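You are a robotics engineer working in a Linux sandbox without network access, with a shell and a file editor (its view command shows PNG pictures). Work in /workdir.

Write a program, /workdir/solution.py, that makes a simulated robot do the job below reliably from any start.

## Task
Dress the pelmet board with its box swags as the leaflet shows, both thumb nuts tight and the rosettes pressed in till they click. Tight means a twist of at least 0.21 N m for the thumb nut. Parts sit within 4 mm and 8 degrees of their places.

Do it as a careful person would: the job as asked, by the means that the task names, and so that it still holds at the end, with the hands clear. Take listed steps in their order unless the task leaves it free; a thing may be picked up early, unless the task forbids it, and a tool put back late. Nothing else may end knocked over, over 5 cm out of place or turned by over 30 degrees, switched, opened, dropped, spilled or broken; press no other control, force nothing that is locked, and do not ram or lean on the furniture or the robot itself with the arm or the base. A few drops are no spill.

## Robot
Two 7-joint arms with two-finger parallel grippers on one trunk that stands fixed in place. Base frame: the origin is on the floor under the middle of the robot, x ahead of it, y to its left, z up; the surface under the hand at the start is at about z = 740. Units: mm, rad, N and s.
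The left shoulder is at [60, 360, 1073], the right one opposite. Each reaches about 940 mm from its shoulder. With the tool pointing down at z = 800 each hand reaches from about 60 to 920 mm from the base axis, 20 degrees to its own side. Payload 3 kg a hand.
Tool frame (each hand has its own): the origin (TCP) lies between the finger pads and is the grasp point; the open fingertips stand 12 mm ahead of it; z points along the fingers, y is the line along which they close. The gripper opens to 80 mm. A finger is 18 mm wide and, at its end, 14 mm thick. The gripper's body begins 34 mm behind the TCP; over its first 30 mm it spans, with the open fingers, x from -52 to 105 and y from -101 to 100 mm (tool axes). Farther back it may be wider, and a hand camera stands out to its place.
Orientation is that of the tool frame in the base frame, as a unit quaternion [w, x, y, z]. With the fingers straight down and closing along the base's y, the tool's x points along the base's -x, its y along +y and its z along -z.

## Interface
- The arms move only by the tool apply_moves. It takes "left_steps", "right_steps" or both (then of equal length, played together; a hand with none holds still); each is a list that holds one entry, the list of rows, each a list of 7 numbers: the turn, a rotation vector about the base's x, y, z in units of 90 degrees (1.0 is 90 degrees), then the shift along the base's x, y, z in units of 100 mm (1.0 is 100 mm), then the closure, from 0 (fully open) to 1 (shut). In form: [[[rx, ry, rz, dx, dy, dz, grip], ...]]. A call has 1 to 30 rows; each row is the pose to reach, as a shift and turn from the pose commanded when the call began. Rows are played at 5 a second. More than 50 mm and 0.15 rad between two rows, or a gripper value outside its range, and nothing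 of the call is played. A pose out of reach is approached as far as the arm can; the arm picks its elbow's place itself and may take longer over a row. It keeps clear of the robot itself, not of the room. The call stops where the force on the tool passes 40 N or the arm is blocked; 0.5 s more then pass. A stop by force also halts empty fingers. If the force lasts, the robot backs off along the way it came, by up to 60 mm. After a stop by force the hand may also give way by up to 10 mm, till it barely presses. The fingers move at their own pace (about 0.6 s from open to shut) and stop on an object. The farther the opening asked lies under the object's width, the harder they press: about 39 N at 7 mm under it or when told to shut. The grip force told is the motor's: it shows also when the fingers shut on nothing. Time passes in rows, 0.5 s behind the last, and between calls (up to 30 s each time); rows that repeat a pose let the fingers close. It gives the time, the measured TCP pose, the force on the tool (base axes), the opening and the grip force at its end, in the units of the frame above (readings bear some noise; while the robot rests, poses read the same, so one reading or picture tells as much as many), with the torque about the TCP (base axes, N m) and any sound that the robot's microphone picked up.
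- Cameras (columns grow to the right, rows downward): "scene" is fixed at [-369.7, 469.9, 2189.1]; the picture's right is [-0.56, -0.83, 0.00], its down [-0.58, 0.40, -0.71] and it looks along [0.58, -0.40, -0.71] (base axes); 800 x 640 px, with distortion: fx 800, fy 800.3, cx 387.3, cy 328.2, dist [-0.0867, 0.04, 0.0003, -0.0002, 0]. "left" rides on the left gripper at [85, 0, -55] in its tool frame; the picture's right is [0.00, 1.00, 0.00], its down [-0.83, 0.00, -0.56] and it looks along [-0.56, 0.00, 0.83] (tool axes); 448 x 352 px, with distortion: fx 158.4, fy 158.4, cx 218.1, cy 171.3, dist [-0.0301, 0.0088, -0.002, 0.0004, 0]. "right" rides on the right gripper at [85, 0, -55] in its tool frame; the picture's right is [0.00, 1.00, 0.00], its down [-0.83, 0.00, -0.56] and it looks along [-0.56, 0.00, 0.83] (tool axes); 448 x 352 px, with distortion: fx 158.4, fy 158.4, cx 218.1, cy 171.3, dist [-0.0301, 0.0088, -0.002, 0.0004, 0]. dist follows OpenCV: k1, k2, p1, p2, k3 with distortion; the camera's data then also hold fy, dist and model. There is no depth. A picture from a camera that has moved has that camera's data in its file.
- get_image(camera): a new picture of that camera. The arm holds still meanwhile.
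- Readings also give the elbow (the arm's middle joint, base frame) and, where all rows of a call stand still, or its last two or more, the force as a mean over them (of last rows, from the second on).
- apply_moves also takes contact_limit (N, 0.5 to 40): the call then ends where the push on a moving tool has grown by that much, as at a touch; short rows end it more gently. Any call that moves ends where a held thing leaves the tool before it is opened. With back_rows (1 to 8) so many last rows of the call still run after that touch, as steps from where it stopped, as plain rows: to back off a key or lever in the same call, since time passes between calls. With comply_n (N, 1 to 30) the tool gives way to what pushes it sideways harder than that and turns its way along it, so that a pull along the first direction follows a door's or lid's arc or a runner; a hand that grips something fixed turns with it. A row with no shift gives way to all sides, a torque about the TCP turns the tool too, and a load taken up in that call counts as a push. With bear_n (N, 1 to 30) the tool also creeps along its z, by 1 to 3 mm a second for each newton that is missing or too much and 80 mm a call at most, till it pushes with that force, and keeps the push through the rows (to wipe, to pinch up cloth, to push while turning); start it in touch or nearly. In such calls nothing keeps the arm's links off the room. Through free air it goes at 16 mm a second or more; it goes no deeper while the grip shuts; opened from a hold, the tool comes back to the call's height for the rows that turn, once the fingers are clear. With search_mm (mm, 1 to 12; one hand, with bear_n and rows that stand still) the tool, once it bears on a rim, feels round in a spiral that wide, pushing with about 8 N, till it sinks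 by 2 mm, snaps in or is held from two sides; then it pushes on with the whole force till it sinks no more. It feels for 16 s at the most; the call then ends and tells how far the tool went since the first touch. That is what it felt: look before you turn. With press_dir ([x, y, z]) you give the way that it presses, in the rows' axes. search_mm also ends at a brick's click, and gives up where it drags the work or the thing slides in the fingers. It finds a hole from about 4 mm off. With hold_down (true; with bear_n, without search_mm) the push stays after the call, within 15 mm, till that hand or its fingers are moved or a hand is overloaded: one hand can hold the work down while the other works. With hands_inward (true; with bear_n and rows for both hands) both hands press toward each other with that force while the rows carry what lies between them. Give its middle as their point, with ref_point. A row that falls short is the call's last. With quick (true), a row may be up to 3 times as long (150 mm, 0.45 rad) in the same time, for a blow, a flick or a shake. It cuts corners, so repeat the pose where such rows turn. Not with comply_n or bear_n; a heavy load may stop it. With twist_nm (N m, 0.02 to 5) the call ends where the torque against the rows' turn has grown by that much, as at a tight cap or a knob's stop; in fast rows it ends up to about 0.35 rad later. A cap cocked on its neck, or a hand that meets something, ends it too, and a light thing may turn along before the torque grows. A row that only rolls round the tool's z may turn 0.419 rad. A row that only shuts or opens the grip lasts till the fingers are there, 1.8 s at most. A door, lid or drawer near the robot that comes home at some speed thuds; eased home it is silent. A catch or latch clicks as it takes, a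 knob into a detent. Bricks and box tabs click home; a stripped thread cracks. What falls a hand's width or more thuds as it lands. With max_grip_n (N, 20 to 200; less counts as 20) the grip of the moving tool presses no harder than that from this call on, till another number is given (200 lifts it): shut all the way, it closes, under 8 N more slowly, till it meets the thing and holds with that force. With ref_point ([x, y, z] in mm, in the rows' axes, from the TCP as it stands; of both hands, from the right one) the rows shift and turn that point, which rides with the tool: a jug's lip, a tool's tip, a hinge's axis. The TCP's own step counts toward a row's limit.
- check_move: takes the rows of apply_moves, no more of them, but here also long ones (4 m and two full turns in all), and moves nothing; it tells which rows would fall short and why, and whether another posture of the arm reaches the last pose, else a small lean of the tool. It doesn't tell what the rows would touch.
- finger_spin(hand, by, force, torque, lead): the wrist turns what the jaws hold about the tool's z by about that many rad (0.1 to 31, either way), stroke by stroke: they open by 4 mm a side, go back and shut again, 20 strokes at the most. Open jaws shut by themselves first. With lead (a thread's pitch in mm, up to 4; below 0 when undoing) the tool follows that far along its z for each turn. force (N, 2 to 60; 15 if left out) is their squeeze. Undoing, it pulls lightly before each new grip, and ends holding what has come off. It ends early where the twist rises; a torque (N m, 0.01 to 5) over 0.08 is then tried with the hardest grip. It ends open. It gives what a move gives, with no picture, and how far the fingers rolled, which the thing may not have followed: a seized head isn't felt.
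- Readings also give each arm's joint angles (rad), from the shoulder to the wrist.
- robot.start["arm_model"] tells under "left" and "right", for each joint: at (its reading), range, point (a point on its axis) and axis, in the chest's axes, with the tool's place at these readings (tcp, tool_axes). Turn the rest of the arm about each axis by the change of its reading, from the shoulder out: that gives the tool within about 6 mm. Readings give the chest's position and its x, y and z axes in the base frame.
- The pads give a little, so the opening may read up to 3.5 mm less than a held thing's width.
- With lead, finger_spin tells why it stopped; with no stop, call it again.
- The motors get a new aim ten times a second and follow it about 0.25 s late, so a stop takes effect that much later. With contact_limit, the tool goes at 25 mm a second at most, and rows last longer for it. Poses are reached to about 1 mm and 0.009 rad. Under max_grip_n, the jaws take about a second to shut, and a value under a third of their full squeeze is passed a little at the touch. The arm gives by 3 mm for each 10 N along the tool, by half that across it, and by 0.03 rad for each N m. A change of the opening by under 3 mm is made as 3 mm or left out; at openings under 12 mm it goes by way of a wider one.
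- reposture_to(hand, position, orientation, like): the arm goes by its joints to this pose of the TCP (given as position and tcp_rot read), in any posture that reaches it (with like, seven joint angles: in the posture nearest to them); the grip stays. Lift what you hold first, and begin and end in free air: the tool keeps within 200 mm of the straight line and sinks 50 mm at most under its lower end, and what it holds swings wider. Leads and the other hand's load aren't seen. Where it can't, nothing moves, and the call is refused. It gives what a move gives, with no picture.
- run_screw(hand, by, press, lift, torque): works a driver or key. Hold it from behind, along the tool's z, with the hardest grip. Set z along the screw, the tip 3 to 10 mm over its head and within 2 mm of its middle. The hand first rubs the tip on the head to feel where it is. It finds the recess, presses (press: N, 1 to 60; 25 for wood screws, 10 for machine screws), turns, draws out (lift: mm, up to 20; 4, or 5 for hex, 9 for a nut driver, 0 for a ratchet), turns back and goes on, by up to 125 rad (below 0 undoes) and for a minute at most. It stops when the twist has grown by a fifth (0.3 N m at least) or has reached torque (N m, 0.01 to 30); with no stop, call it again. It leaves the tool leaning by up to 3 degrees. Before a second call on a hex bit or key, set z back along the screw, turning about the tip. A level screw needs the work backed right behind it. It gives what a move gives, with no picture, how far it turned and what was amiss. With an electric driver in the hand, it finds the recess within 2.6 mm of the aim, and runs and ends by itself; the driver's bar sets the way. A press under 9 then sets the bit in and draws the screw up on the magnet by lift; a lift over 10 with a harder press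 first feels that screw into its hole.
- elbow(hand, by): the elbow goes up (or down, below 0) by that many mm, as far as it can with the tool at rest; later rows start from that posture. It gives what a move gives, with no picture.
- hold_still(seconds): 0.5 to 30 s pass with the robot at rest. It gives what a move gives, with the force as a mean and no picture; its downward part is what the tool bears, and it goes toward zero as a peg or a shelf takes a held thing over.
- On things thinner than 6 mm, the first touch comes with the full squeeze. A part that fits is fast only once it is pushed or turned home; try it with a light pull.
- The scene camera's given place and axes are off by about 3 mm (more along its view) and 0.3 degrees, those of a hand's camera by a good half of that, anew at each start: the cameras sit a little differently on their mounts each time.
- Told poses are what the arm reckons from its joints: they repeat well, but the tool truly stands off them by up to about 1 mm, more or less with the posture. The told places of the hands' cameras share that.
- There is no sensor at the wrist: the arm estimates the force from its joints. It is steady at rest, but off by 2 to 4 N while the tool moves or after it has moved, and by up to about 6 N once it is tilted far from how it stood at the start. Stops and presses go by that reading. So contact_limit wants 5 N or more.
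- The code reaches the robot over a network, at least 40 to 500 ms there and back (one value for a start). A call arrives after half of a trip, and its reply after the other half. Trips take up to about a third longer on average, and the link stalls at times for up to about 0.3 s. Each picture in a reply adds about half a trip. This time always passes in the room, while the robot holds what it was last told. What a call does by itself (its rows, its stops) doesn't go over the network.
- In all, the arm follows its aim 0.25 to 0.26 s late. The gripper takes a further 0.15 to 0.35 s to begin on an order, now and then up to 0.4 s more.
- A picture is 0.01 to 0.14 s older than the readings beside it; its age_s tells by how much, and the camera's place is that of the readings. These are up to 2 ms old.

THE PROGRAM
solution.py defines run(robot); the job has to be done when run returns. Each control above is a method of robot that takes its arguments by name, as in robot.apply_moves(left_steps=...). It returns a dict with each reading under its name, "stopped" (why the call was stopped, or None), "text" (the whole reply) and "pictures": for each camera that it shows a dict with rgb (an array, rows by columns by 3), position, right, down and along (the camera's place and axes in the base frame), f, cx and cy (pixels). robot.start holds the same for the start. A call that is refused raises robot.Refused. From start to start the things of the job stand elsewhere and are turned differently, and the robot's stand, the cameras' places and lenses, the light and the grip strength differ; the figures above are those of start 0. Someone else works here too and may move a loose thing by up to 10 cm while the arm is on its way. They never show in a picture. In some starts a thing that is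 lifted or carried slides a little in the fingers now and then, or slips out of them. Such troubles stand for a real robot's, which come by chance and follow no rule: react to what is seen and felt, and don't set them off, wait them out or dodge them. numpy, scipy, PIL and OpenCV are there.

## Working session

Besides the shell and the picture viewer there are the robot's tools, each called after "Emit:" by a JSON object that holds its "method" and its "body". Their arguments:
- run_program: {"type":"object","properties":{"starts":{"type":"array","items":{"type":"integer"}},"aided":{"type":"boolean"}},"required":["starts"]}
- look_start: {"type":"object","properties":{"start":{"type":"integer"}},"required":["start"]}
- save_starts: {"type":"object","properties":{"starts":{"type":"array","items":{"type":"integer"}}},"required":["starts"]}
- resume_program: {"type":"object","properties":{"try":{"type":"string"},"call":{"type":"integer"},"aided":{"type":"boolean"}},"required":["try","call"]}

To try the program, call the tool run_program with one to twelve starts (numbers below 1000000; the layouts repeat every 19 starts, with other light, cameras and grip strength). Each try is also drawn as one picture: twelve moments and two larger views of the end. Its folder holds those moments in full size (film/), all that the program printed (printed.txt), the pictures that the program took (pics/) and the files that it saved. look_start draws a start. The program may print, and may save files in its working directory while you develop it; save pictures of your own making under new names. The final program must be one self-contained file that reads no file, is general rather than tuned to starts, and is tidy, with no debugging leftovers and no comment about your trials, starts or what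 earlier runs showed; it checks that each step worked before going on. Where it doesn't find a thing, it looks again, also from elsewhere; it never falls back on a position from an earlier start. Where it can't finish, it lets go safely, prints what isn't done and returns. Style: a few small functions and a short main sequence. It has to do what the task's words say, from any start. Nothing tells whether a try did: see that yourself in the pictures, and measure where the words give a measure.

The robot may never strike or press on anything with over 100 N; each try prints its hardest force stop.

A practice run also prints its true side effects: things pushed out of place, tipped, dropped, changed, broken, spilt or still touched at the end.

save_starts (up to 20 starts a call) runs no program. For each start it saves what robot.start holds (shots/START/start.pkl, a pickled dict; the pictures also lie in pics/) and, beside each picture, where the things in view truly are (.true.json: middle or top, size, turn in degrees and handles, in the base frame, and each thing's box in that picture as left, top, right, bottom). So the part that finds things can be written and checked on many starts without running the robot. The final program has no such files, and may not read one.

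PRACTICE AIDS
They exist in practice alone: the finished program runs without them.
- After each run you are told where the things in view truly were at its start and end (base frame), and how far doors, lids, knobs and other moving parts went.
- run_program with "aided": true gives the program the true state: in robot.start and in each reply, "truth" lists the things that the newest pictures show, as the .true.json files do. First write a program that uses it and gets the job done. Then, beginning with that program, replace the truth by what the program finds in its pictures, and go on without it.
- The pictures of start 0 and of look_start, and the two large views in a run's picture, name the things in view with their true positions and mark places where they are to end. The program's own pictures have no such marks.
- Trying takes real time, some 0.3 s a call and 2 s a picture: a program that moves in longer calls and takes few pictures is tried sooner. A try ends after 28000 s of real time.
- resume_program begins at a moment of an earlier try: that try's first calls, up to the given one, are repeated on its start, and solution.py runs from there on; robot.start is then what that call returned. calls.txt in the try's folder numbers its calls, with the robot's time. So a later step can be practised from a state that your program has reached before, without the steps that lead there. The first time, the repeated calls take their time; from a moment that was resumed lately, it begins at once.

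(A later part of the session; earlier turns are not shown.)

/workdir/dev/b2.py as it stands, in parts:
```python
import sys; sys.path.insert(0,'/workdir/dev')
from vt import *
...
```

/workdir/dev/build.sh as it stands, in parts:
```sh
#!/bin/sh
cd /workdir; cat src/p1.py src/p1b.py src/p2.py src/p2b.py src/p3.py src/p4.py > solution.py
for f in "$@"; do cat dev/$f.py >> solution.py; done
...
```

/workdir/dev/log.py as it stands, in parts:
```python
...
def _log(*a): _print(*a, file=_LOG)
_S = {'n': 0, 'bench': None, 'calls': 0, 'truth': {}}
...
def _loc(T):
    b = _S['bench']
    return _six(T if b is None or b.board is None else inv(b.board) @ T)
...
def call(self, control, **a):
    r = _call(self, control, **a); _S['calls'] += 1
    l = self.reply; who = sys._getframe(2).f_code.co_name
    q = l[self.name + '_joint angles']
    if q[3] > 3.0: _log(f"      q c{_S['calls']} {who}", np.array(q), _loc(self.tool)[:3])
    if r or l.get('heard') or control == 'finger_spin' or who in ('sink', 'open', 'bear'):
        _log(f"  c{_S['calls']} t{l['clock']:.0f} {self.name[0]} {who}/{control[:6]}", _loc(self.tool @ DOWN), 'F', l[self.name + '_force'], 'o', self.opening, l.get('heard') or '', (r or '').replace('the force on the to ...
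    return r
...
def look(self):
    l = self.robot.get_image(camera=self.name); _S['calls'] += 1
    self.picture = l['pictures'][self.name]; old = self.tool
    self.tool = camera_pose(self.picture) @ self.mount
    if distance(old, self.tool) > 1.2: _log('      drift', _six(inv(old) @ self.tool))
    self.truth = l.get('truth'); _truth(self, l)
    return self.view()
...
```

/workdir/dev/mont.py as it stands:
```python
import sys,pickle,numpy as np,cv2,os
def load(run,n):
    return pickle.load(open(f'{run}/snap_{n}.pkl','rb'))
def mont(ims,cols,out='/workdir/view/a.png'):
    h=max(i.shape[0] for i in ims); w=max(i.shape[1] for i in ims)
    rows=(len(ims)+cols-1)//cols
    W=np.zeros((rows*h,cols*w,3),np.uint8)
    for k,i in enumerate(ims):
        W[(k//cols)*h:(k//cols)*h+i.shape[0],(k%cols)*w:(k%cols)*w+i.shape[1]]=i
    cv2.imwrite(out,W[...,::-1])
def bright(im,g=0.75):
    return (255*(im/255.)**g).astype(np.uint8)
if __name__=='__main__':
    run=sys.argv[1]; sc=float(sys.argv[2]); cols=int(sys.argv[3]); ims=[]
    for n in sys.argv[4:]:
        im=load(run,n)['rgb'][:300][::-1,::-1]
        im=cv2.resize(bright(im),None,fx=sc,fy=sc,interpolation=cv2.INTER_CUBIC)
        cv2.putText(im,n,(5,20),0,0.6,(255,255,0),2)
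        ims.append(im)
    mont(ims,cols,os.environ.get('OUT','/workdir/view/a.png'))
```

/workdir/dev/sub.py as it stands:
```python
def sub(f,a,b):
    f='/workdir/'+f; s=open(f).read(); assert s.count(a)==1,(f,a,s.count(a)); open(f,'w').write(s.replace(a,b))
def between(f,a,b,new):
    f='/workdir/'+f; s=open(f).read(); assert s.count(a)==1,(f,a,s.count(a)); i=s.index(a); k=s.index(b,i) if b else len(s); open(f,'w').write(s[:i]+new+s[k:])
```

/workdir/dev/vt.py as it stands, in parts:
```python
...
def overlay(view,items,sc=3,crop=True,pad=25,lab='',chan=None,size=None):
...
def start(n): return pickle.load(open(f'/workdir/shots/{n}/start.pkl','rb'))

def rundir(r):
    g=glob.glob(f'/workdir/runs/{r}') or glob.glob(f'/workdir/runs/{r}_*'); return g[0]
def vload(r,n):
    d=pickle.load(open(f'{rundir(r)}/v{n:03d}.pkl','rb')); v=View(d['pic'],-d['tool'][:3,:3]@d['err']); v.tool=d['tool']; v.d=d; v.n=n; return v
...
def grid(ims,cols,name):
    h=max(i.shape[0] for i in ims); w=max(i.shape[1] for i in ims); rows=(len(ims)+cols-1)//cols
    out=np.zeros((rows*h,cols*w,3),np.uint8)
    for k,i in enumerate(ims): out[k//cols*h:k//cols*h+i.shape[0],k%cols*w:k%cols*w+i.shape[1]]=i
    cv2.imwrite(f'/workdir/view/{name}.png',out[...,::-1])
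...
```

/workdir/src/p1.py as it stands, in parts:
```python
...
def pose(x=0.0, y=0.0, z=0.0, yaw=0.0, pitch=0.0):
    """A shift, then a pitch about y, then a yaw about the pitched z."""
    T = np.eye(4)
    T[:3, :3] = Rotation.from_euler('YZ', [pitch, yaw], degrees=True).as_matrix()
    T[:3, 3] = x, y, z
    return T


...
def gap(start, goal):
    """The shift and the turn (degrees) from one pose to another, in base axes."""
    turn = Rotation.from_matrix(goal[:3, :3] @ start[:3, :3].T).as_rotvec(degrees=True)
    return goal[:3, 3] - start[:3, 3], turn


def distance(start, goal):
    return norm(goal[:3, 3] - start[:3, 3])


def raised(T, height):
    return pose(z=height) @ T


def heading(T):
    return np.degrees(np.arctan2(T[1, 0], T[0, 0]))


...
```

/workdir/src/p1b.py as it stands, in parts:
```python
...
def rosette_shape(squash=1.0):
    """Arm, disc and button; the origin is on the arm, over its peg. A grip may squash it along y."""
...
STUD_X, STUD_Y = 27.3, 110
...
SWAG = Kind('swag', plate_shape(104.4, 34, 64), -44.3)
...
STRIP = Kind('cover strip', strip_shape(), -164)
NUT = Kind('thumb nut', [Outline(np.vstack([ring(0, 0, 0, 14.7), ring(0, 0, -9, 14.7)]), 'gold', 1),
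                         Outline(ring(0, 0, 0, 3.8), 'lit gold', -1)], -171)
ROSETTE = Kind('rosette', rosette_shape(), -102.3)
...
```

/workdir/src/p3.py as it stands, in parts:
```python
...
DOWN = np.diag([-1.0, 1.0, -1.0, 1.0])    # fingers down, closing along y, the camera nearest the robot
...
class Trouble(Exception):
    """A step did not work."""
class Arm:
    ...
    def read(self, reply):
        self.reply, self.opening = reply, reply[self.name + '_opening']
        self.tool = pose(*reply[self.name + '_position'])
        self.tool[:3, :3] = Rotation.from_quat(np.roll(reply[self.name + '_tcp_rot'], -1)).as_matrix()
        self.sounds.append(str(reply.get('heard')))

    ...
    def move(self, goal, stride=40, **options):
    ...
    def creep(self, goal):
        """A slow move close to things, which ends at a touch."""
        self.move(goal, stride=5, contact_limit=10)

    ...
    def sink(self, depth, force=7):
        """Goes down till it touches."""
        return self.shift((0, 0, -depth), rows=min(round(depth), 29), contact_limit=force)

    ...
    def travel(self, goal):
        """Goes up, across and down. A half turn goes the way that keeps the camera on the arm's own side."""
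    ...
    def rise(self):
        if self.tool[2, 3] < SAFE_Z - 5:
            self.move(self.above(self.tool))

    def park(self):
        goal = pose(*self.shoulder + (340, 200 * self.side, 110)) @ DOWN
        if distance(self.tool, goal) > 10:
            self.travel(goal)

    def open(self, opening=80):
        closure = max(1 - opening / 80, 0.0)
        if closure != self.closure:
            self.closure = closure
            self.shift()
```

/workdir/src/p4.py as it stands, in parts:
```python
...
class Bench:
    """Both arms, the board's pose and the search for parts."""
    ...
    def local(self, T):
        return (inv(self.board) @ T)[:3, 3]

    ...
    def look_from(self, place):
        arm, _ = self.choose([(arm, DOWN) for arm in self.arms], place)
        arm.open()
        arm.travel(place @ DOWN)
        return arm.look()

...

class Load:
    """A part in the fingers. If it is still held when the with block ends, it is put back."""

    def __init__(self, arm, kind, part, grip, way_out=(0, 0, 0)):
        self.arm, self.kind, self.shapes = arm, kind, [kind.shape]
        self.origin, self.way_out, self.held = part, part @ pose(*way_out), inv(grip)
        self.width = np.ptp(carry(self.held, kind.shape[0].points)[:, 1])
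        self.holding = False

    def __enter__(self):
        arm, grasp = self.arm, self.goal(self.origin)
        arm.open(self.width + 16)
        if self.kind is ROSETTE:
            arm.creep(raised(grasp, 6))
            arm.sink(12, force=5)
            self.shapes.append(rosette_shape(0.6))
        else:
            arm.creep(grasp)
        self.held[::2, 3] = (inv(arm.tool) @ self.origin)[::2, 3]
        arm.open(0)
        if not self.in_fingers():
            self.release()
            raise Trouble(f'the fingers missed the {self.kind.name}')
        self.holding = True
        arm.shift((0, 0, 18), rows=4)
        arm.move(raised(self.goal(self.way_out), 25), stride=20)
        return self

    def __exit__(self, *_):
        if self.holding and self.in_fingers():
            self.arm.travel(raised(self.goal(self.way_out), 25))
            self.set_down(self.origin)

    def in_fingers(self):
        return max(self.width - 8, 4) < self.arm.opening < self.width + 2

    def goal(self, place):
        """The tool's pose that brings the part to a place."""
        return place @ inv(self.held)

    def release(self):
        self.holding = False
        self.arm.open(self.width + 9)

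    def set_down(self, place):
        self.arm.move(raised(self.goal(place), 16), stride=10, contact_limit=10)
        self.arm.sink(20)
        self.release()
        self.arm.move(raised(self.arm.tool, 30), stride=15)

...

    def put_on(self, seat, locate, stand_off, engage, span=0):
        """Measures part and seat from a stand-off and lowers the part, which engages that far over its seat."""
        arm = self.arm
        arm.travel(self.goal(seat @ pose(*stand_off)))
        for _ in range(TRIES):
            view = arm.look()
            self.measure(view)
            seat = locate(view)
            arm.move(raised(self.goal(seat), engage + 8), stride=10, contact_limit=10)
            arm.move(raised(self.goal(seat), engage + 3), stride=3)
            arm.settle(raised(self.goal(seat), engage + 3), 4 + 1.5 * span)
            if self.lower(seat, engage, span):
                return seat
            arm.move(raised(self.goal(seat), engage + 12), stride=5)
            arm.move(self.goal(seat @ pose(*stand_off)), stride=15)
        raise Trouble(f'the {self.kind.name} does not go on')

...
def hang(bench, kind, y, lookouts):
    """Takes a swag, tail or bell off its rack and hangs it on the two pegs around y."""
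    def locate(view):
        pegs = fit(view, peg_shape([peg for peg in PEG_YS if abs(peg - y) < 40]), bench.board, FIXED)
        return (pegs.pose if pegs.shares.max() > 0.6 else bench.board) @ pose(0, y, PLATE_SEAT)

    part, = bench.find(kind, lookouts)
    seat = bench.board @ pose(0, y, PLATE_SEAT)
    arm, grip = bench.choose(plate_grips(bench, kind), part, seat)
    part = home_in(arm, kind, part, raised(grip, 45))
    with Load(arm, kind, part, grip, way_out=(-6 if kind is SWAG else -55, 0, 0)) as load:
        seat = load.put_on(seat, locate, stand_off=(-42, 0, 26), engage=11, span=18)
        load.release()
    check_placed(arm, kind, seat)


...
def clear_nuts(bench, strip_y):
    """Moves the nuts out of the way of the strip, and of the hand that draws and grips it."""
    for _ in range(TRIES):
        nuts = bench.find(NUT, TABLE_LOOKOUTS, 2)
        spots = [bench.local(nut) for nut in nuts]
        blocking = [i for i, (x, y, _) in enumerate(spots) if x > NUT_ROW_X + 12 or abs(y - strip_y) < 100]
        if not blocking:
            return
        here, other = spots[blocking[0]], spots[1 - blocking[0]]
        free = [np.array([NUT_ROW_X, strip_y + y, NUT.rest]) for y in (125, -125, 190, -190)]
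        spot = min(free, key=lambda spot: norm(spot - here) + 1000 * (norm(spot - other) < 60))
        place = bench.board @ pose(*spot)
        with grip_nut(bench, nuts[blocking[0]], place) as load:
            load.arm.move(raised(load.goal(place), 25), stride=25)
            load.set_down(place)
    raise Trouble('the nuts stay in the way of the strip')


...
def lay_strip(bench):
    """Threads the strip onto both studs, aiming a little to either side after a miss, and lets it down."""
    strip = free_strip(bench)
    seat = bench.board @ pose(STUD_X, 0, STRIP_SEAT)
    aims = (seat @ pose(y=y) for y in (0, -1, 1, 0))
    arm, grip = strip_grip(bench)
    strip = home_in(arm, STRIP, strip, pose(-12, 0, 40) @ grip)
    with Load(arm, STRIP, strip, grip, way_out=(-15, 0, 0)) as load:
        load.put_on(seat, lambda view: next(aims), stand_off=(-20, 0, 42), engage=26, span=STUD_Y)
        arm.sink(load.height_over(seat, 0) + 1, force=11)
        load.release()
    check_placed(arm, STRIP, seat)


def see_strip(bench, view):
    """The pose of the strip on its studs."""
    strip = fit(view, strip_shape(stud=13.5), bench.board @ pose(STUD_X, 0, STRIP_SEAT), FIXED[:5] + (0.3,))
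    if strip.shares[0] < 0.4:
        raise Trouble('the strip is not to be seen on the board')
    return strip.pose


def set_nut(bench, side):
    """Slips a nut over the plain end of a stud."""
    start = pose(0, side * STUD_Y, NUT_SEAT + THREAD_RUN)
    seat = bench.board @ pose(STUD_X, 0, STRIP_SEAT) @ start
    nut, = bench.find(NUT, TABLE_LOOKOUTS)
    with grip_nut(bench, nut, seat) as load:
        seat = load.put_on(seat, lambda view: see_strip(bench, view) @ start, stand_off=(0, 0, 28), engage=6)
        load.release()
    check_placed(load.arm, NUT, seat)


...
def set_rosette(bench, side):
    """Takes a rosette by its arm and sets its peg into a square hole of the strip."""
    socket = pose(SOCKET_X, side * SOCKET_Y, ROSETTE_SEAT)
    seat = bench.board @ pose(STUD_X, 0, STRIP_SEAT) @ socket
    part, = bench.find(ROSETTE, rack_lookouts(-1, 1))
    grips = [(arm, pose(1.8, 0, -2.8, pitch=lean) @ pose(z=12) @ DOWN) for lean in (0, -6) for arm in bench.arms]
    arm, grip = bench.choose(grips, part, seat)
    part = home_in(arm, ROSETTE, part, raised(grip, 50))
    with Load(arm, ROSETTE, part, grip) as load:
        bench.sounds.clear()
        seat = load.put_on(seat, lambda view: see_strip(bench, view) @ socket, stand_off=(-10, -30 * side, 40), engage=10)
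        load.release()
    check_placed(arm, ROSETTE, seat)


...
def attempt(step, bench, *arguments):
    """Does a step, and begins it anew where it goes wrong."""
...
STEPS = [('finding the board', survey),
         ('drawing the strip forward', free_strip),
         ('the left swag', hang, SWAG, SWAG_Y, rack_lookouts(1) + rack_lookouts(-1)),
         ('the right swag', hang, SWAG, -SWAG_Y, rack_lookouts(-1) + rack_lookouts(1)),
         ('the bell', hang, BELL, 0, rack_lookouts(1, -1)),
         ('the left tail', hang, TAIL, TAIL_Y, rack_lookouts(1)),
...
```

```bash
cd /workdir && cat dev/build.sh; python3 - <<'E'
import sys; sys.path.insert(0,'/workdir/dev')
from sub import *
f='src/p4.py'
between(f,'class Load:','    def in_fingers','''class Load:
    """A part in the fingers. If it is still held when the with block ends, it goes back the way it came."""

    def __init__(self, arm, kind, part, grip):
        self.arm, self.kind, self.shapes = arm, kind, [kind.shape]
        self.origin, self.route, self.held = part, [], inv(grip)
        self.width = np.ptp(carry(self.held, kind.shape[0].points)[:, 1])
        self.holding = False

    def __enter__(self):
        arm, grasp = self.arm, self.goal(self.origin)
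        arm.open(self.width + 16)
        if self.kind is ROSETTE:
            arm.creep(raised(grasp, 6))
            arm.sink(12, force=5)
            self.shapes.append(rosette_shape(0.6))
        else:
            arm.creep(grasp)
        self.held[::2, 3] = (inv(arm.tool) @ self.origin)[::2, 3]
        arm.open(0)
        if not self.in_fingers():
            self.release()
            raise Trouble(f'the fingers missed the {self.kind.name}')
        self.holding = True
        return self

    def __exit__(self, *_):
        if self.holding and self.in_fingers():
            for place in reversed(self.route):
                self.arm.move(self.goal(place), stride=25)
            self.set_down(self.origin)

    def carry(self, *places):
        """Lifts the part and takes it along a route, no higher than it has to go."""
        self.route = [raised(self.origin, 22)]
        self.arm.move(self.goal(self.route[0]), stride=5)
        for place in places:
            self.arm.move(self.goal(place), stride=35)
            self.route.append(place)

''')
sub(f,'''    def put_on(self, seat, locate, stand_off, engage, span=0):
        """Measures part and seat from a stand-off and lowers the part, which engages that far over its seat."""
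        arm = self.arm
        arm.travel(self.goal(seat @ pose(*stand_off)))
''','''    def put_on(self, locate, engage, span=0):
        """Measures part and seat from the route's end and lowers the part, which engages that far over its seat."""
        arm = self.arm
''')
sub(f,"arm.move(self.goal(seat @ pose(*stand_off)), stride=15)","arm.move(self.goal(self.route[-1]), stride=15)")
sub(f,'''    with Load(arm, kind, part, grip, way_out=(-6 if kind is SWAG else -55, 0, 0)) as load:
        seat = load.put_on(seat, locate, stand_off=(-42, 0, 26), engage=11, span=18)
''','''    way_out = [part @ pose(-6, 0, 25), part @ pose(-6, -190 * np.sign(bench.local(part)[1]), 25)]
    if kind is not SWAG:
        way_out = [part @ pose(-68, 0, 25), seat @ pose(-58, 0, 10)]
    with Load(arm, kind, part, grip) as load:
        load.carry(*way_out, seat @ pose(-42, 0, 26))
        seat = load.put_on(locate, engage=11, span=18)
''')
sub(f,"load.arm.move(raised(load.goal(place), 25), stride=25)","load.carry(raised(place, 22))")
sub(f,'''    with Load(arm, STRIP, strip, grip, way_out=(-15, 0, 0)) as load:
        load.put_on(seat, lambda view: next(aims), stand_off=(-20, 0, 42), engage=26, span=STUD_Y)
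''','''    with Load(arm, STRIP, strip, grip) as load:
        load.carry(strip @ pose(-8, 0, 35), seat @ pose(-160, 0, 42), seat @ pose(-20, 0, 42))
        load.put_on(lambda view: next(aims), engage=26, span=STUD_Y)
''')
sub(f,'''        seat = load.put_on(seat, lambda view: see_strip(bench, view) @ start, stand_off=(0, 0, 28), engage=6)
''','''        foot = bench.board @ pose(-115, bench.local(nut)[1].clip(-STUD_Y, STUD_Y), NUT.rest + 22)
        load.carry(foot, raised(foot, seat[2, 3] + 28 - foot[2, 3]), raised(seat, 28))
        seat = load.put_on(lambda view: see_strip(bench, view) @ start, engage=6)
''')
sub(f,'''        seat = load.put_on(seat, lambda view: see_strip(bench, view) @ socket, stand_off=(-10, -30 * side, 40), engage=10)
''','''        load.carry(raised(part, seat[2, 3] + 40 - part[2, 3]), seat @ pose(-10, -30 * side, 40))
        seat = load.put_on(lambda view: see_strip(bench, view) @ socket, engage=10)
''')
E
cat > dev/drop.py <<'E'


# ================= drop injector (experiments only) =================
import zlib
_D = {'plan': {}, 'rng': None, 'key': None}
def _dump(tag):
    for arm in _S['bench'].arms[:1]:
        l = arm.robot.get_image(camera='scene'); _S['calls'] += 1
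        for t in l.get('truth', []):
            c = carry(inv(_S['bench'].board), t['centre'])
            if t['name'] == tag and c[2] < -95: _log('   DROPPED', tag, c.round(0), 'yaw', round((t['yaw'] + 90 - heading(_S['bench'].board) + 180) % 360 - 180), 'tilt', t['tilt'], t['foot_top_z'])
_carry = Load.carry
def _drop_carry(self, *places):
    n = _D['plan'].get(self.kind.name, 0)
    if not n or len(places) < 2: return _carry(self, *places)
    _D['plan'][self.kind.name] -= 1
    pts = [raised(self.origin, 22)] + list(places)
    lens = [distance(a, b) for a, b in zip(pts, pts[1:])]
    s = _D['rng'].uniform(0.03, 1) * sum(lens); k = 0
    while s > lens[k]: s -= lens[k]; k += 1
    _carry(self, *places[:k])
    arm = self.arm; shift, turn = gap(arm.tool, self.goal(pts[k + 1])); rows = int(norm(shift) / 35) + 1
    whole = np.r_[turn / 90, shift / 100]; at = int(s / lens[k] * rows); loose = 1 - min(self.width + 14, 80) / 80
    path = [(whole * min(r, at + 2, rows) / rows).tolist() + [loose if r > at else 1.0] for r in range(1, at + 5)]
    arm.call('apply_moves', **{arm.name + '_steps': [path]})
    arm.call('hold_still', seconds=1.5)
    _log('   DROP', self.kind.name, 'near', _loc(arm.tool @ self.held)[:3].round(0), 'call', _S['calls'])
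    arm.closure = loose; arm.open(0)
    raise Trouble('the held thing left the tool')
Load.carry = _drop_carry
def _seed(robot): _D['rng'] = np.random.default_rng(zlib.crc32(np.asarray(robot.start['pictures']['right']['position']).tobytes()))
E
cat > dev/x20.py <<'E'
exec(open('/dev/null').read())
E
python3 - <<'E'
open('/workdir/dev/x20.py','w').write(open('/workdir/dev/drop.py').read()+'''

def run(robot):
    _seed(robot); bench = Bench(robot)
    for _, step, *a in STEPS[:4]: attempt(step, bench, *a)
    _D['plan'] = {'bell': 1, 'tail': 2}
    for _, step, *a in STEPS[4:7]:
        try: step(bench, *a)
        except Trouble as t: _log('trouble', t)
    for y in (330, 200, 0, -200, -330):
        for x, z in ((-130, 130), (-230, 110)):
            if y > 100 and heading(bench.board) < -20: continue
            try: bench.look_from(bench.board @ pose(x, y, z))
            except Trouble: pass
    _dump('fabric bell'); _dump('pleated tail')
''')
E
dev/build.sh x20
```

```text
#!/bin/sh
cd /workdir; cat src/p1.py src/p1b.py src/p2.py src/p2b.py src/p3.py src/p4.py > solution.py
for f in "$@"; do cat dev/$f.py >> solution.py; done
python3 -c "import ast;ast.parse(open('/workdir/solution.py').read())" && wc -l solution.py
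891 solution.py
```

```bash
cd /workdir && dev/build.sh log x20
```

```text
961 solution.py
```

Emit:
{"method": "run_program", "body": {"starts": [0,1,2,3,5,6,9,13], "aided": true}}

```text
start 0: the program ran to its end; ended at 318 s after 196 calls; force stops 0; side effects: none; picture: runs/040_start0/film.png
truly, at the start (base frame, mm): sample swag middle [587.0, 235.0, 815.0], turned -90.0 degrees; sample swag middle [587.0, -535.0, 815.0], turned -90.0 degrees; pleated tail middle [733.0, 160.0, 832.0], turned -90.0 degrees; pleated tail middle [733.0, -460.0, 832.0], turned -90.0 degrees; fabric bell middle [732.0, 260.0, 858.0], turned -90.0 degrees; cover strip middle [647.0, -173.0, 756.0], turned -90.0 degrees; thumb nut middle [576.0, -149.0, 747.0], turned -62.0 degrees; gold rosette middle [760.0, -554.0, 814.0], turned -90.0 degrees; thumb nut middle [548.0, -91.0, 747.0], turned -84.0 degrees; gold rosette middle [760.0, -626.0, 814.0], turned -90.0 degrees
truly, at the end (base frame, mm): sample swag middle [727.0, -36.0, 870.0], turned -90.0 degrees; sample swag middle [727.0, -265.0, 870.0], turned -90.0 degrees; pleated tail middle [689.0, 19.0, 789.0], turned 86.0 degrees; pleated tail middle [705.0, -377.0, 771.0], turned -60.0 degrees; fabric bell middle [686.0, -150.0, 799.0], turned -90.0 degrees; cover strip middle [599.0, -173.0, 756.0], turned -90.0 degrees; thumb nut middle [543.0, -301.0, 747.0], turned -69.0 degrees; gold rosette middle [760.0, -554.0, 814.0], turned -90.0 degrees; thumb nut middle [543.0, -51.0, 747.0], turned -84.0 degrees; gold rosette middle [760.0, -626.0, 814.0], turned -90.0 degrees

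start 1: the program ran to its end; ended at 328 s after 188 calls; force stops 0; side effects: none; picture: runs/040_start1/film.png
truly, at the start (base frame, mm): sample swag middle [587.0, 235.0, 815.0], turned -90.0 degrees; sample swag middle [587.0, -535.0, 815.0], turned -90.0 degrees; pleated tail middle [733.0, 160.0, 832.0], turned -90.0 degrees; pleated tail middle [733.0, -460.0, 832.0], turned -90.0 degrees; fabric bell middle [732.0, 260.0, 858.0], turned -90.0 degrees; cover strip middle [665.0, -131.0, 756.0], turned -95.0 degrees; thumb nut middle [560.0, -51.0, 747.0], turned -120.0 degrees; gold rosette middle [760.0, -554.0, 814.0], turned -90.0 degrees; thumb nut middle [583.0, -154.0, 747.0], turned -87.0 degrees; gold rosette middle [760.0, -626.0, 814.0], turned -90.0 degrees
truly, at the end (base frame, mm): sample swag middle [727.0, -37.0, 870.0], turned -90.0 degrees; sample swag middle [727.0, -265.0, 870.0], turned -90.0 degrees; pleated tail middle [607.0, 111.0, 793.0], turned -34.0 degrees; pleated tail middle [676.0, -271.0, 772.0], turned -47.0 degrees; fabric bell middle [666.0, 36.0, 787.0], turned -95.0 degrees; cover strip middle [594.0, -131.0, 756.0], turned -89.0 degrees; thumb nut middle [542.0, -8.0, 747.0], turned -111.0 degrees; gold rosette middle [760.0, -554.0, 814.0], turned -90.0 degrees; thumb nut middle [542.0, -257.0, 747.0], turned -86.0 degrees; gold rosette middle [760.0, -626.0, 814.0], turned -90.0 degrees

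start 2: the program ran to its end; ended at 345 s after 184 calls; force stops 0; side effects: none; picture: runs/040_start2/film.png
truly, at the start (base frame, mm): sample swag middle [587.0, 235.0, 815.0], turned -90.0 degrees; sample swag middle [587.0, -535.0, 815.0], turned -90.0 degrees; pleated tail middle [733.0, 160.0, 832.0], turned -90.0 degrees; pleated tail middle [733.0, -460.0, 832.0], turned -90.0 degrees; fabric bell middle [732.0, 260.0, 858.0], turned -90.0 degrees; cover strip middle [650.0, -170.0, 756.0], turned -90.0 degrees; thumb nut middle [586.0, -142.0, 747.0], turned -96.0 degrees; gold rosette middle [761.0, -554.0, 814.0], turned -90.0 degrees; thumb nut middle [573.0, -209.0, 747.0], turned -102.0 degrees; gold rosette middle [761.0, -626.0, 814.0], turned -90.0 degrees
truly, at the end (base frame, mm): sample swag middle [727.0, -35.0, 870.0], turned -90.0 degrees; sample swag middle [727.0, -264.0, 870.0], turned -90.0 degrees; pleated tail middle [678.0, 167.0, 765.0], turned -44.0 degrees; pleated tail middle [692.0, -379.0, 770.0], turned -62.0 degrees; fabric bell middle [682.0, -153.0, 797.0], turned -90.0 degrees; cover strip middle [599.0, -170.0, 756.0], turned -90.0 degrees; thumb nut middle [544.0, -45.0, 747.0], turned -96.0 degrees; gold rosette middle [761.0, -554.0, 814.0], turned -90.0 degrees; thumb nut middle [543.0, -295.0, 747.0], turned -114.0 degrees; gold rosette middle [761.0, -626.0, 814.0], turned -90.0 degrees

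start 3: the program ran to its end; ended at 273 s after 161 calls; force stops 0; side effects: none; picture: runs/040_start3/film.png
truly, at the start (base frame, mm): sample swag middle [587.0, 235.0, 815.0], turned -90.0 degrees; sample swag middle [587.0, -535.0, 815.0], turned -90.0 degrees; pleated tail middle [733.0, 160.0, 832.0], turned -90.0 degrees; pleated tail middle [733.0, -460.0, 832.0], turned -90.0 degrees; fabric bell middle [732.0, 260.0, 858.0], turned -90.0 degrees; cover strip middle [657.0, -127.0, 756.0], turned -90.0 degrees; thumb nut middle [576.0, -159.0, 747.0], turned -100.0 degrees; gold rosette middle [760.0, -554.0, 814.0], turned -90.0 degrees; thumb nut middle [569.0, -102.0, 747.0], turned -119.0 degrees; gold rosette middle [760.0, -626.0, 814.0], turned -90.0 degrees
truly, at the end (base frame, mm): sample swag middle [727.0, -35.0, 870.0], turned -90.0 degrees; sample swag middle [727.0, -265.0, 870.0], turned -90.0 degrees; pleated tail middle [733.0, 158.0, 832.0], turned -90.0 degrees; pleated tail middle [733.0, -460.0, 832.0], turned -90.0 degrees; fabric bell middle [572.0, 139.0, 764.0], turned -64.0 degrees; cover strip middle [584.0, -127.0, 753.0], turned -91.0 degrees; thumb nut middle [542.0, -252.0, 747.0], turned -101.0 degrees; gold rosette middle [760.0, -554.0, 814.0], turned -90.0 degrees; thumb nut middle [544.0, -2.0, 747.0], turned -111.0 degrees; gold rosette middle [760.0, -626.0, 814.0], turned -90.0 degrees

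start 5: the program ran to its end; ended at 348 s after 188 calls; force stops 0; side effects: none; picture: runs/040_start5/film.png
truly, at the start (base frame, mm): sample swag middle [587.0, 235.0, 815.0], turned -90.0 degrees; sample swag middle [587.0, -535.0, 815.0], turned -90.0 degrees; pleated tail middle [733.0, 160.0, 832.0], turned -90.0 degrees; pleated tail middle [733.0, -460.0, 832.0], turned -90.0 degrees; fabric bell middle [732.0, 260.0, 858.0], turned -90.0 degrees; cover strip middle [641.0, -157.0, 756.0], turned -87.0 degrees; thumb nut middle [552.0, -100.0, 747.0], turned -100.0 degrees; gold rosette middle [760.0, -554.0, 814.0], turned -90.0 degrees; thumb nut middle [552.0, -173.0, 747.0], turned -115.0 degrees; gold rosette middle [760.0, -626.0, 814.0], turned -90.0 degrees
truly, at the end (base frame, mm): sample swag middle [727.0, -35.0, 870.0], turned -90.0 degrees; sample swag middle [727.0, -265.0, 870.0], turned -90.0 degrees; pleated tail middle [688.0, -43.0, 772.0], turned -130.0 degrees; pleated tail middle [678.0, -385.0, 771.0], turned -89.0 degrees; fabric bell middle [639.0, 120.0, 748.0], turned -93.0 degrees; cover strip middle [598.0, -157.0, 756.0], turned -90.0 degrees; thumb nut middle [543.0, -32.0, 747.0], turned -101.0 degrees; gold rosette middle [760.0, -554.0, 814.0], turned -90.0 degrees; thumb nut middle [542.0, -282.0, 747.0], turned -114.0 degrees; gold rosette middle [760.0, -626.0, 814.0], turned -90.0 degrees

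start 6: the program ran to its end; ended at 308 s after 177 calls; force stops 0; side effects: none; picture: runs/040_start6/film.png
truly, at the start (base frame, mm): sample swag middle [587.0, 235.0, 815.0], turned -90.0 degrees; sample swag middle [587.0, -535.0, 815.0], turned -90.0 degrees; pleated tail middle [733.0, 160.0, 832.0], turned -90.0 degrees; pleated tail middle [733.0, -460.0, 832.0], turned -90.0 degrees; fabric bell middle [732.0, 260.0, 858.0], turned -90.0 degrees; cover strip middle [679.0, -151.0, 756.0], turned -88.0 degrees; thumb nut middle [558.0, -123.0, 747.0], turned -122.0 degrees; gold rosette middle [760.0, -554.0, 814.0], turned -90.0 degrees; thumb nut middle [561.0, -233.0, 747.0], turned -81.0 degrees; gold rosette middle [760.0, -626.0, 814.0], turned -90.0 degrees
truly, at the end (base frame, mm): sample swag middle [727.0, -36.0, 870.0], turned -90.0 degrees; sample swag middle [727.0, -265.0, 870.0], turned -90.0 degrees; pleated tail middle [694.0, 114.0, 782.0], turned 156.0 degrees; pleated tail middle [669.0, -207.0, 825.0], turned 146.0 degrees; fabric bell middle [675.0, 89.0, 764.0], turned 53.0 degrees; cover strip middle [597.0, -150.0, 756.0], turned -90.0 degrees; thumb nut middle [541.0, -25.0, 747.0], turned -122.0 degrees; gold rosette middle [760.0, -554.0, 814.0], turned -90.0 degrees; thumb nut middle [541.0, -275.0, 747.0], turned -81.0 degrees; gold rosette middle [760.0, -626.0, 814.0], turned -90.0 degrees

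start 9: the program ran to its end; ended at 319 s after 190 calls; force stops 0; side effects: none; picture: runs/040_start9/film.png
truly, at the start (base frame, mm): sample swag middle [587.0, 235.0, 815.0], turned -90.0 degrees; sample swag middle [587.0, -535.0, 815.0], turned -90.0 degrees; pleated tail middle [733.0, 160.0, 832.0], turned -90.0 degrees; pleated tail middle [733.0, -460.0, 832.0], turned -90.0 degrees; fabric bell middle [732.0, 260.0, 858.0], turned -90.0 degrees; cover strip middle [685.0, -147.0, 756.0], turned -89.0 degrees; thumb nut middle [598.0, -89.0, 747.0], turned -63.0 degrees; gold rosette middle [761.0, -554.0, 814.0], turned -90.0 degrees; thumb nut middle [617.0, -241.0, 747.0], turned -79.0 degrees; gold rosette middle [761.0, -626.0, 814.0], turned -90.0 degrees
truly, at the end (base frame, mm): sample swag middle [727.0, -35.0, 870.0], turned -90.0 degrees; sample swag middle [727.0, -265.0, 870.0], turned -90.0 degrees; pleated tail middle [671.0, -37.0, 772.0], turned -120.0 degrees; pleated tail middle [678.0, -221.0, 825.0], turned 101.0 degrees; fabric bell middle [684.0, -156.0, 798.0], turned -90.0 degrees; cover strip middle [598.0, -146.0, 756.0], turned -91.0 degrees; thumb nut middle [543.0, -22.0, 747.0], turned -69.0 degrees; gold rosette middle [761.0, -554.0, 814.0], turned -90.0 degrees; thumb nut middle [542.0, -272.0, 747.0], turned -67.0 degrees; gold rosette middle [761.0, -626.0, 814.0], turned -90.0 degrees

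start 13: the program ran to its end; ended at 359 s after 196 calls; force stops 0; side effects: none; picture: runs/040_start13/film.png
truly, at the start (base frame, mm): sample swag middle [587.0, 235.0, 815.0], turned -90.0 degrees; sample swag middle [587.0, -535.0, 815.0], turned -90.0 degrees; pleated tail middle [733.0, 160.0, 832.0], turned -90.0 degrees; pleated tail middle [733.0, -460.0, 832.0], turned -90.0 degrees; fabric bell middle [732.0, 260.0, 858.0], turned -90.0 degrees; cover strip middle [650.0, -132.0, 756.0], turned -90.0 degrees; thumb nut middle [562.0, -8.0, 747.0], turned -110.0 degrees; gold rosette middle [761.0, -554.0, 814.0], turned -90.0 degrees; thumb nut middle [558.0, -250.0, 747.0], turned -93.0 degrees; gold rosette middle [761.0, -626.0, 814.0], turned -90.0 degrees
truly, at the end (base frame, mm): sample swag middle [727.0, -35.0, 870.0], turned -90.0 degrees; sample swag middle [727.0, -264.0, 870.0], turned -90.0 degrees; pleated tail middle [673.0, 76.0, 771.0], turned -110.0 degrees; pleated tail middle [710.0, -389.0, 762.0], turned -28.0 degrees; fabric bell middle [645.0, 204.0, 804.0], turned -99.0 degrees; cover strip middle [600.0, -131.0, 756.0], turned -90.0 degrees; thumb nut middle [542.0, -8.0, 747.0], turned -112.0 degrees; gold rosette middle [761.0, -554.0, 814.0], turned -90.0 degrees; thumb nut middle [542.0, -258.0, 747.0], turned -93.0 degrees; gold rosette middle [761.0, -626.0, 814.0], turned -90.0 degrees
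c69 stopped in row 4 (left hand): the held thing left the tool; 3 more tries
```

```bash
cd /workdir && for s in 0 1 2 3 5 6 9 13; do echo "-- $s"; grep "DROP\|trouble" runs/040_start$s/log.txt | grep -v "left the tool" | cut -c1-130; done; grep -B6 -A6 "left the tool " runs/040_start13/log.txt | cut -c1-150 | head -16; python3 - <<'E'
import sys; sys.path.insert(0,'/workdir/dev')
from vt import *
ims=[]
for s in (0,1,2,5,6,9,13,3):
    r=f'040_start{s}'; n=len(glob.glob(rundir(r)+'/v*.pkl'))
    for k in (n-6,n-2):
        ims.append(overlay(vload(r,k),[],crop=False,lab=f'{r} v{k}',size=(448,300))[70:])
grid(ims,4,'a')
E
```

```text
-- 0
   DROP bell near [-42.   0.  37.] call 131
   DROP tail near [-42. 202.  37.] call 148
   DROP tail near [ -57. -310.   16.] call 163
   DROPPED fabric bell [ -52.    1. -125.] yaw 0 tilt 1 [739.0, 859.0]
   DROPPED pleated tail [ -49.  170. -135.] yaw 176 tilt 102 [740.0, 838.0]
   DROPPED pleated tail [ -33. -226. -153.] yaw 30 tilt 81 [726.0, 816.0]
-- 1
   DROP bell near [-58. 137.  19.] call 124
   DROP tail near [-58. 256.  19.] call 140
   DROP tail near [ -43. -202.   37.] call 157
   DROPPED fabric bell [ -71.  186. -138.] yaw -5 tilt 27 [716.0, 857.0]
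   DROPPED pleated tail [-130.  261. -132.] yaw 56 tilt 100 [746.0, 839.0]
   DROPPED pleated tail [ -61. -121. -153.] yaw 43 tilt 90 [740.0, 804.0]
-- 2
   DROP bell near [-42.  -0.  37.] call 126
   DROP tail near [-58. 311.  16.] call 141
   DROP tail near [ -59. -310.   18.] call 156
   DROPPED fabric bell [ -55.   -3. -128.] yaw 0 tilt 6 [735.0, 859.0]
   DROPPED pleated tail [ -59.  317. -160.] yaw 46 tilt 90 [740.0, 790.0]
   DROPPED pleated tail [ -46. -229. -155.] yaw 28 tilt 81 [724.0, 817.0]
-- 3
   DROP bell near [-59. 308.  18.] call 122
trouble the left hand cannot reach
   DROPPED fabric bell [-167.  290. -162.] yaw 26 tilt 92 [735.0, 793.0]
-- 5
   DROP bell near [-59. 273.  18.] call 129
   DROP tail near [-58. 201.  21.] call 145
   DROP tail near [ -58. -309.   17.] call 160
   DROPPED fabric bell [-100.  271. -177.] yaw -3 tilt 69 [702.0, 794.0]
   DROPPED pleated tail [ -50.  108. -153.] yaw -40 tilt 90 [740.0, 804.0]
   DROPPED pleated tail [ -58. -234. -154.] yaw 1 tilt 82 [727.0, 815.0]
-- 6
   DROP bell near [-58. 239.  18.] call 118
   DROP tail near [-58. 310.  17.] call 133
   DROP tail near [ -58. -202.   21.] call 149
   DROPPED fabric bell [ -62.  240. -161.] yaw 143 tilt 92 [735.0, 793.0]
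   DROPPED pleated tail [ -43.  265. -143.] yaw -114 tilt 92 [740.0, 825.0]
   DROPPED pleated tail [ -68.  -56. -100.] yaw -124 tilt 180 [740.0, 911.0]
-- 9
   DROP bell near [-42.   0.  37.] call 125
   DROP tail near [-57. 202.  21.] call 141
   DROP tail near [ -59. -203.   20.] call 157
   DROPPED fabric bell [ -52.   -5. -126.] yaw 0 tilt 4 [736.0, 860.0]
   DROPPED pleated tail [ -66.  114. -152.] yaw -30 tilt 90 [740.0, 804.0]
   DROPPED pleated tail [-58. -70. -99.] yaw -169 tilt 180 [740.0, 911.0]
-- 13
   DROP bell near [-59. 341.  17.] call 138
   DROP tail near [-58. 308.  17.] call 153
   DROP tail near [ -58. -310.   17.] call 168
   DROPPED fabric bell [ -91.  353. -121.] yaw -9 tilt 18 [735.0, 873.0]
   DROPPED pleated tail [ -63.  225. -154.] yaw -20 tilt 81 [725.0, 817.0]
   DROPPED pleated tail [ -27. -240. -163.] yaw 62 tilt 77 [704.0, 820.0]
  c59 v15 search [-195.4 -109.5    0. ] [1. 1.] | [-195.9  141.     0. ] [1. 1.] | [-156.7 -182.     0. ] [0.3 0.2]
== hang ['swag', 114] call 59
  c62 v16 search [-140.7  384.    -0.3] [0.9 1.  1. ] | [-134.   247.2   -0.5] [0.7 0.  0.4] | [-140.6  407.4   -2.5] [0.5 0.4 0. ]
  c65 v17 home_in at [-140.46  382.92  -44.89   -0.     -0.     -0.37] moved [ 0.23 -1.11 -0.13 -0.   -0.   -0.05] [0.9 1.  1. ]
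  c66 t120 l open/apply_ [-146.22  408.01    5.56   -0.1     0.15  -90.55] F [-0.5, 0.8, -0.4] o 50.1   
  c68 t125 l open/apply_ [-146.32  407.03  -40.24    0.15   -0.1   -90.14] F [0.3, 1.5, 0.6] o 33.6   
  c69 t127 l move/apply_ [-146.02  406.82  -23.54    0.15   -0.1   -90.23] F [0.2, 2.0, -0.7] o 11.5  row 4 (left hand): the held thing left the tool 
!! stopped in row 4 (left hand): the held thing left the tool; 3 more tries
  c70 t128 l open/apply_ [-146.12  406.82  -23.24    0.15   -0.1   -90.23] F [0.4, 2.2, -0.4] o 79.5   
  c73 v18 search [-141.3  383.9   -0.2] [0.9 1.  1. ] | [-134.2  247.3   -0.5] [0.7 0.  0.4] | [-141.3  407.4   -2.5] [0.5 0.4 0. ]
  c76 v19 home_in at [-141.02  382.8   -44.86   -0.     -0.     -0.27] moved [ 0.32 -1.06 -0.12 -0.   -0.   -0.06] [0.9 1.  1. ]
  c77 t142 l open/apply_ [-147.12  407.51    5.76   -0.23    0.28  -90.06] F [-0.5, 0.6, 0.2] o 49.6   
  c79 t147 l open/apply_ [-146.92  407.43  -40.64   -0.23    0.15  -90.55] F [0.9, 0.9, -0.2] o 33.6   
```

View /workdir/view/a.png

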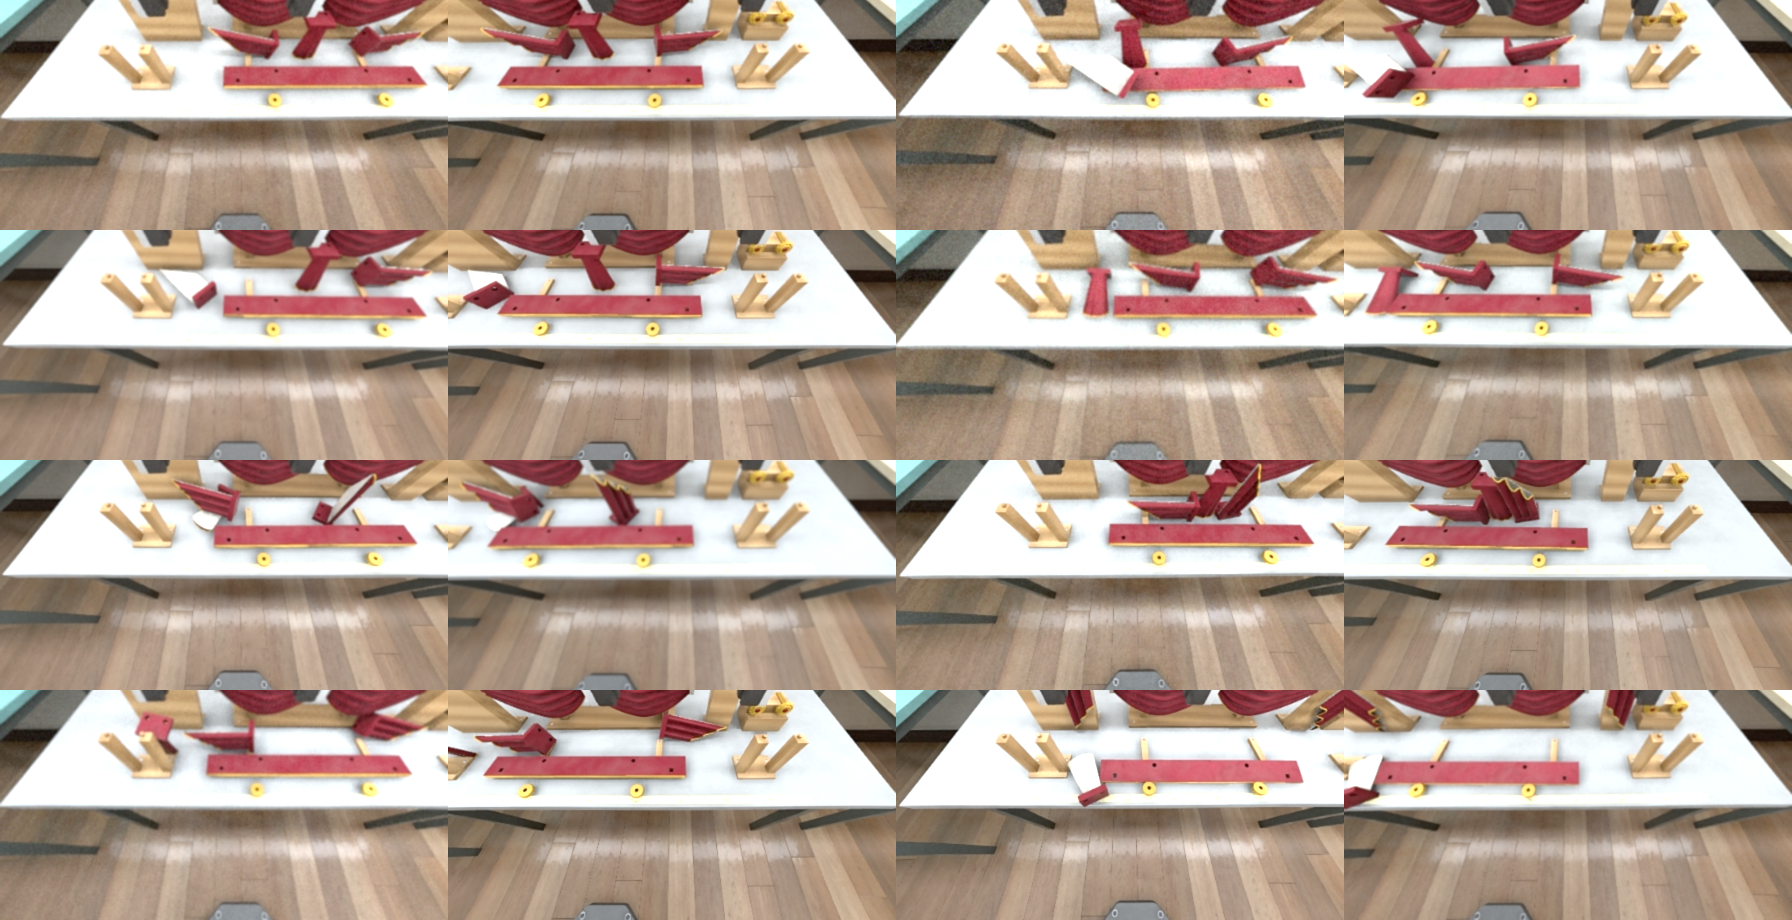

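```bash
cd /workdir
cat > dev/x21.py <<'E'


def run(robot):
    bench = Bench(robot); attempt(survey, bench); B = bench.board
    R, L = bench.arms
    def shot(arm, *a, **k):
        try:
            arm.move(B @ pose(*a, **k) @ DOWN); arm.look(); _log('shot', _S['n'], a, k, np.array(arm.reply[arm.name + '_joint angles']), np.array(arm.reply[arm.name + '_elbow']))
        except Trouble as t: _log('fail', a, k, t)
    R.rise()
    shot(R, -130, -280, 120)
    shot(R, -90, -270, 0, pitch=-45)
    shot(R, -80, -230, -40, pitch=-55)
    shot(R, -90, -270, 50, pitch=-45)
    shot(R, -40, -440, 30, pitch=-20)
    shot(R, 20, -440, -50, pitch=-20)
    shot(R, -40, -440, 60, pitch=-20)
    shot(R, -250, -385, 60, pitch=-45)
    shot(R, -260, -385, -30, pitch=-55)
    shot(R, -280, -290, -120, pitch=-90)
    shot(R, -240, -290, -150, pitch=-90, yaw=90)
    shot(R, -240, -290, -150, pitch=-90, yaw=180)
    shot(R, -260, -540, -150, pitch=-90, yaw=90)
    shot(R, -260, -540, 60, pitch=-45, yaw=90)
    shot(R, -120, -540, 60, yaw=90)
    shot(R, -140, -530, -20, yaw=90)
    shot(R, -140, -560, 100, yaw=0)
    shot(R, 20, -560, 60, yaw=90)
    shot(R, 20, -560, -30, yaw=90)
    R.park()
    shot(L, -130, 400, 150)
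    shot(L, -70, 400, 40, pitch=-45)
    shot(L, -60, 480, 20, pitch=-45)
    shot(L, -60, 540, 100)
    shot(L, -20, 540, 10, yaw=-90)
    shot(L, -20, 540, 100, yaw=-90)
    shot(L, -250, 385, 100, pitch=-45)
    shot(L, -280, 290, -120, pitch=-90)
    shot(L, -240, 290, -150, pitch=-90, yaw=-90)
    shot(L, -240, 290, -150, pitch=-90, yaw=-180)
E
dev/build.sh log x21
```

```text
955 solution.py
```

Emit:
{"method": "run_program", "body": {"starts": [9], "aided": true}}

```text
start 9: the program ran to its end; ended at 82 s after 58 calls; force stops 0; side effects: none; picture: runs/041_start9/film.png
truly, at the start (base frame, mm): sample swag middle [587.0, 235.0, 815.0], turned -90.0 degrees; sample swag middle [587.0, -535.0, 815.0], turned -90.0 degrees; pleated tail middle [733.0, 160.0, 832.0], turned -90.0 degrees; pleated tail middle [733.0, -460.0, 832.0], turned -90.0 degrees; fabric bell middle [732.0, 260.0, 858.0], turned -90.0 degrees; cover strip middle [685.0, -147.0, 756.0], turned -89.0 degrees; thumb nut middle [598.0, -89.0, 747.0], turned -63.0 degrees; gold rosette middle [761.0, -554.0, 814.0], turned -90.0 degrees; thumb nut middle [617.0, -241.0, 747.0], turned -79.0 degrees; gold rosette middle [761.0, -626.0, 814.0], turned -90.0 degrees
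truly, at the end (base frame, mm): sample swag middle [587.0, 235.0, 815.0], turned -90.0 degrees; sample swag middle [587.0, -535.0, 815.0], turned -90.0 degrees; pleated tail middle [733.0, 160.0, 832.0], turned -90.0 degrees; pleated tail middle [733.0, -458.0, 832.0], turned -91.0 degrees; fabric bell middle [732.0, 260.0, 858.0], turned -90.0 degrees; cover strip middle [685.0, -147.0, 756.0], turned -89.0 degrees; thumb nut middle [598.0, -89.0, 747.0], turned -63.0 degrees; gold rosette middle [761.0, -554.0, 814.0], turned -90.0 degrees; thumb nut middle [617.0, -241.0, 747.0], turned -79.0 degrees; gold rosette middle [761.0, -626.0, 814.0], turned -90.0 degrees
```

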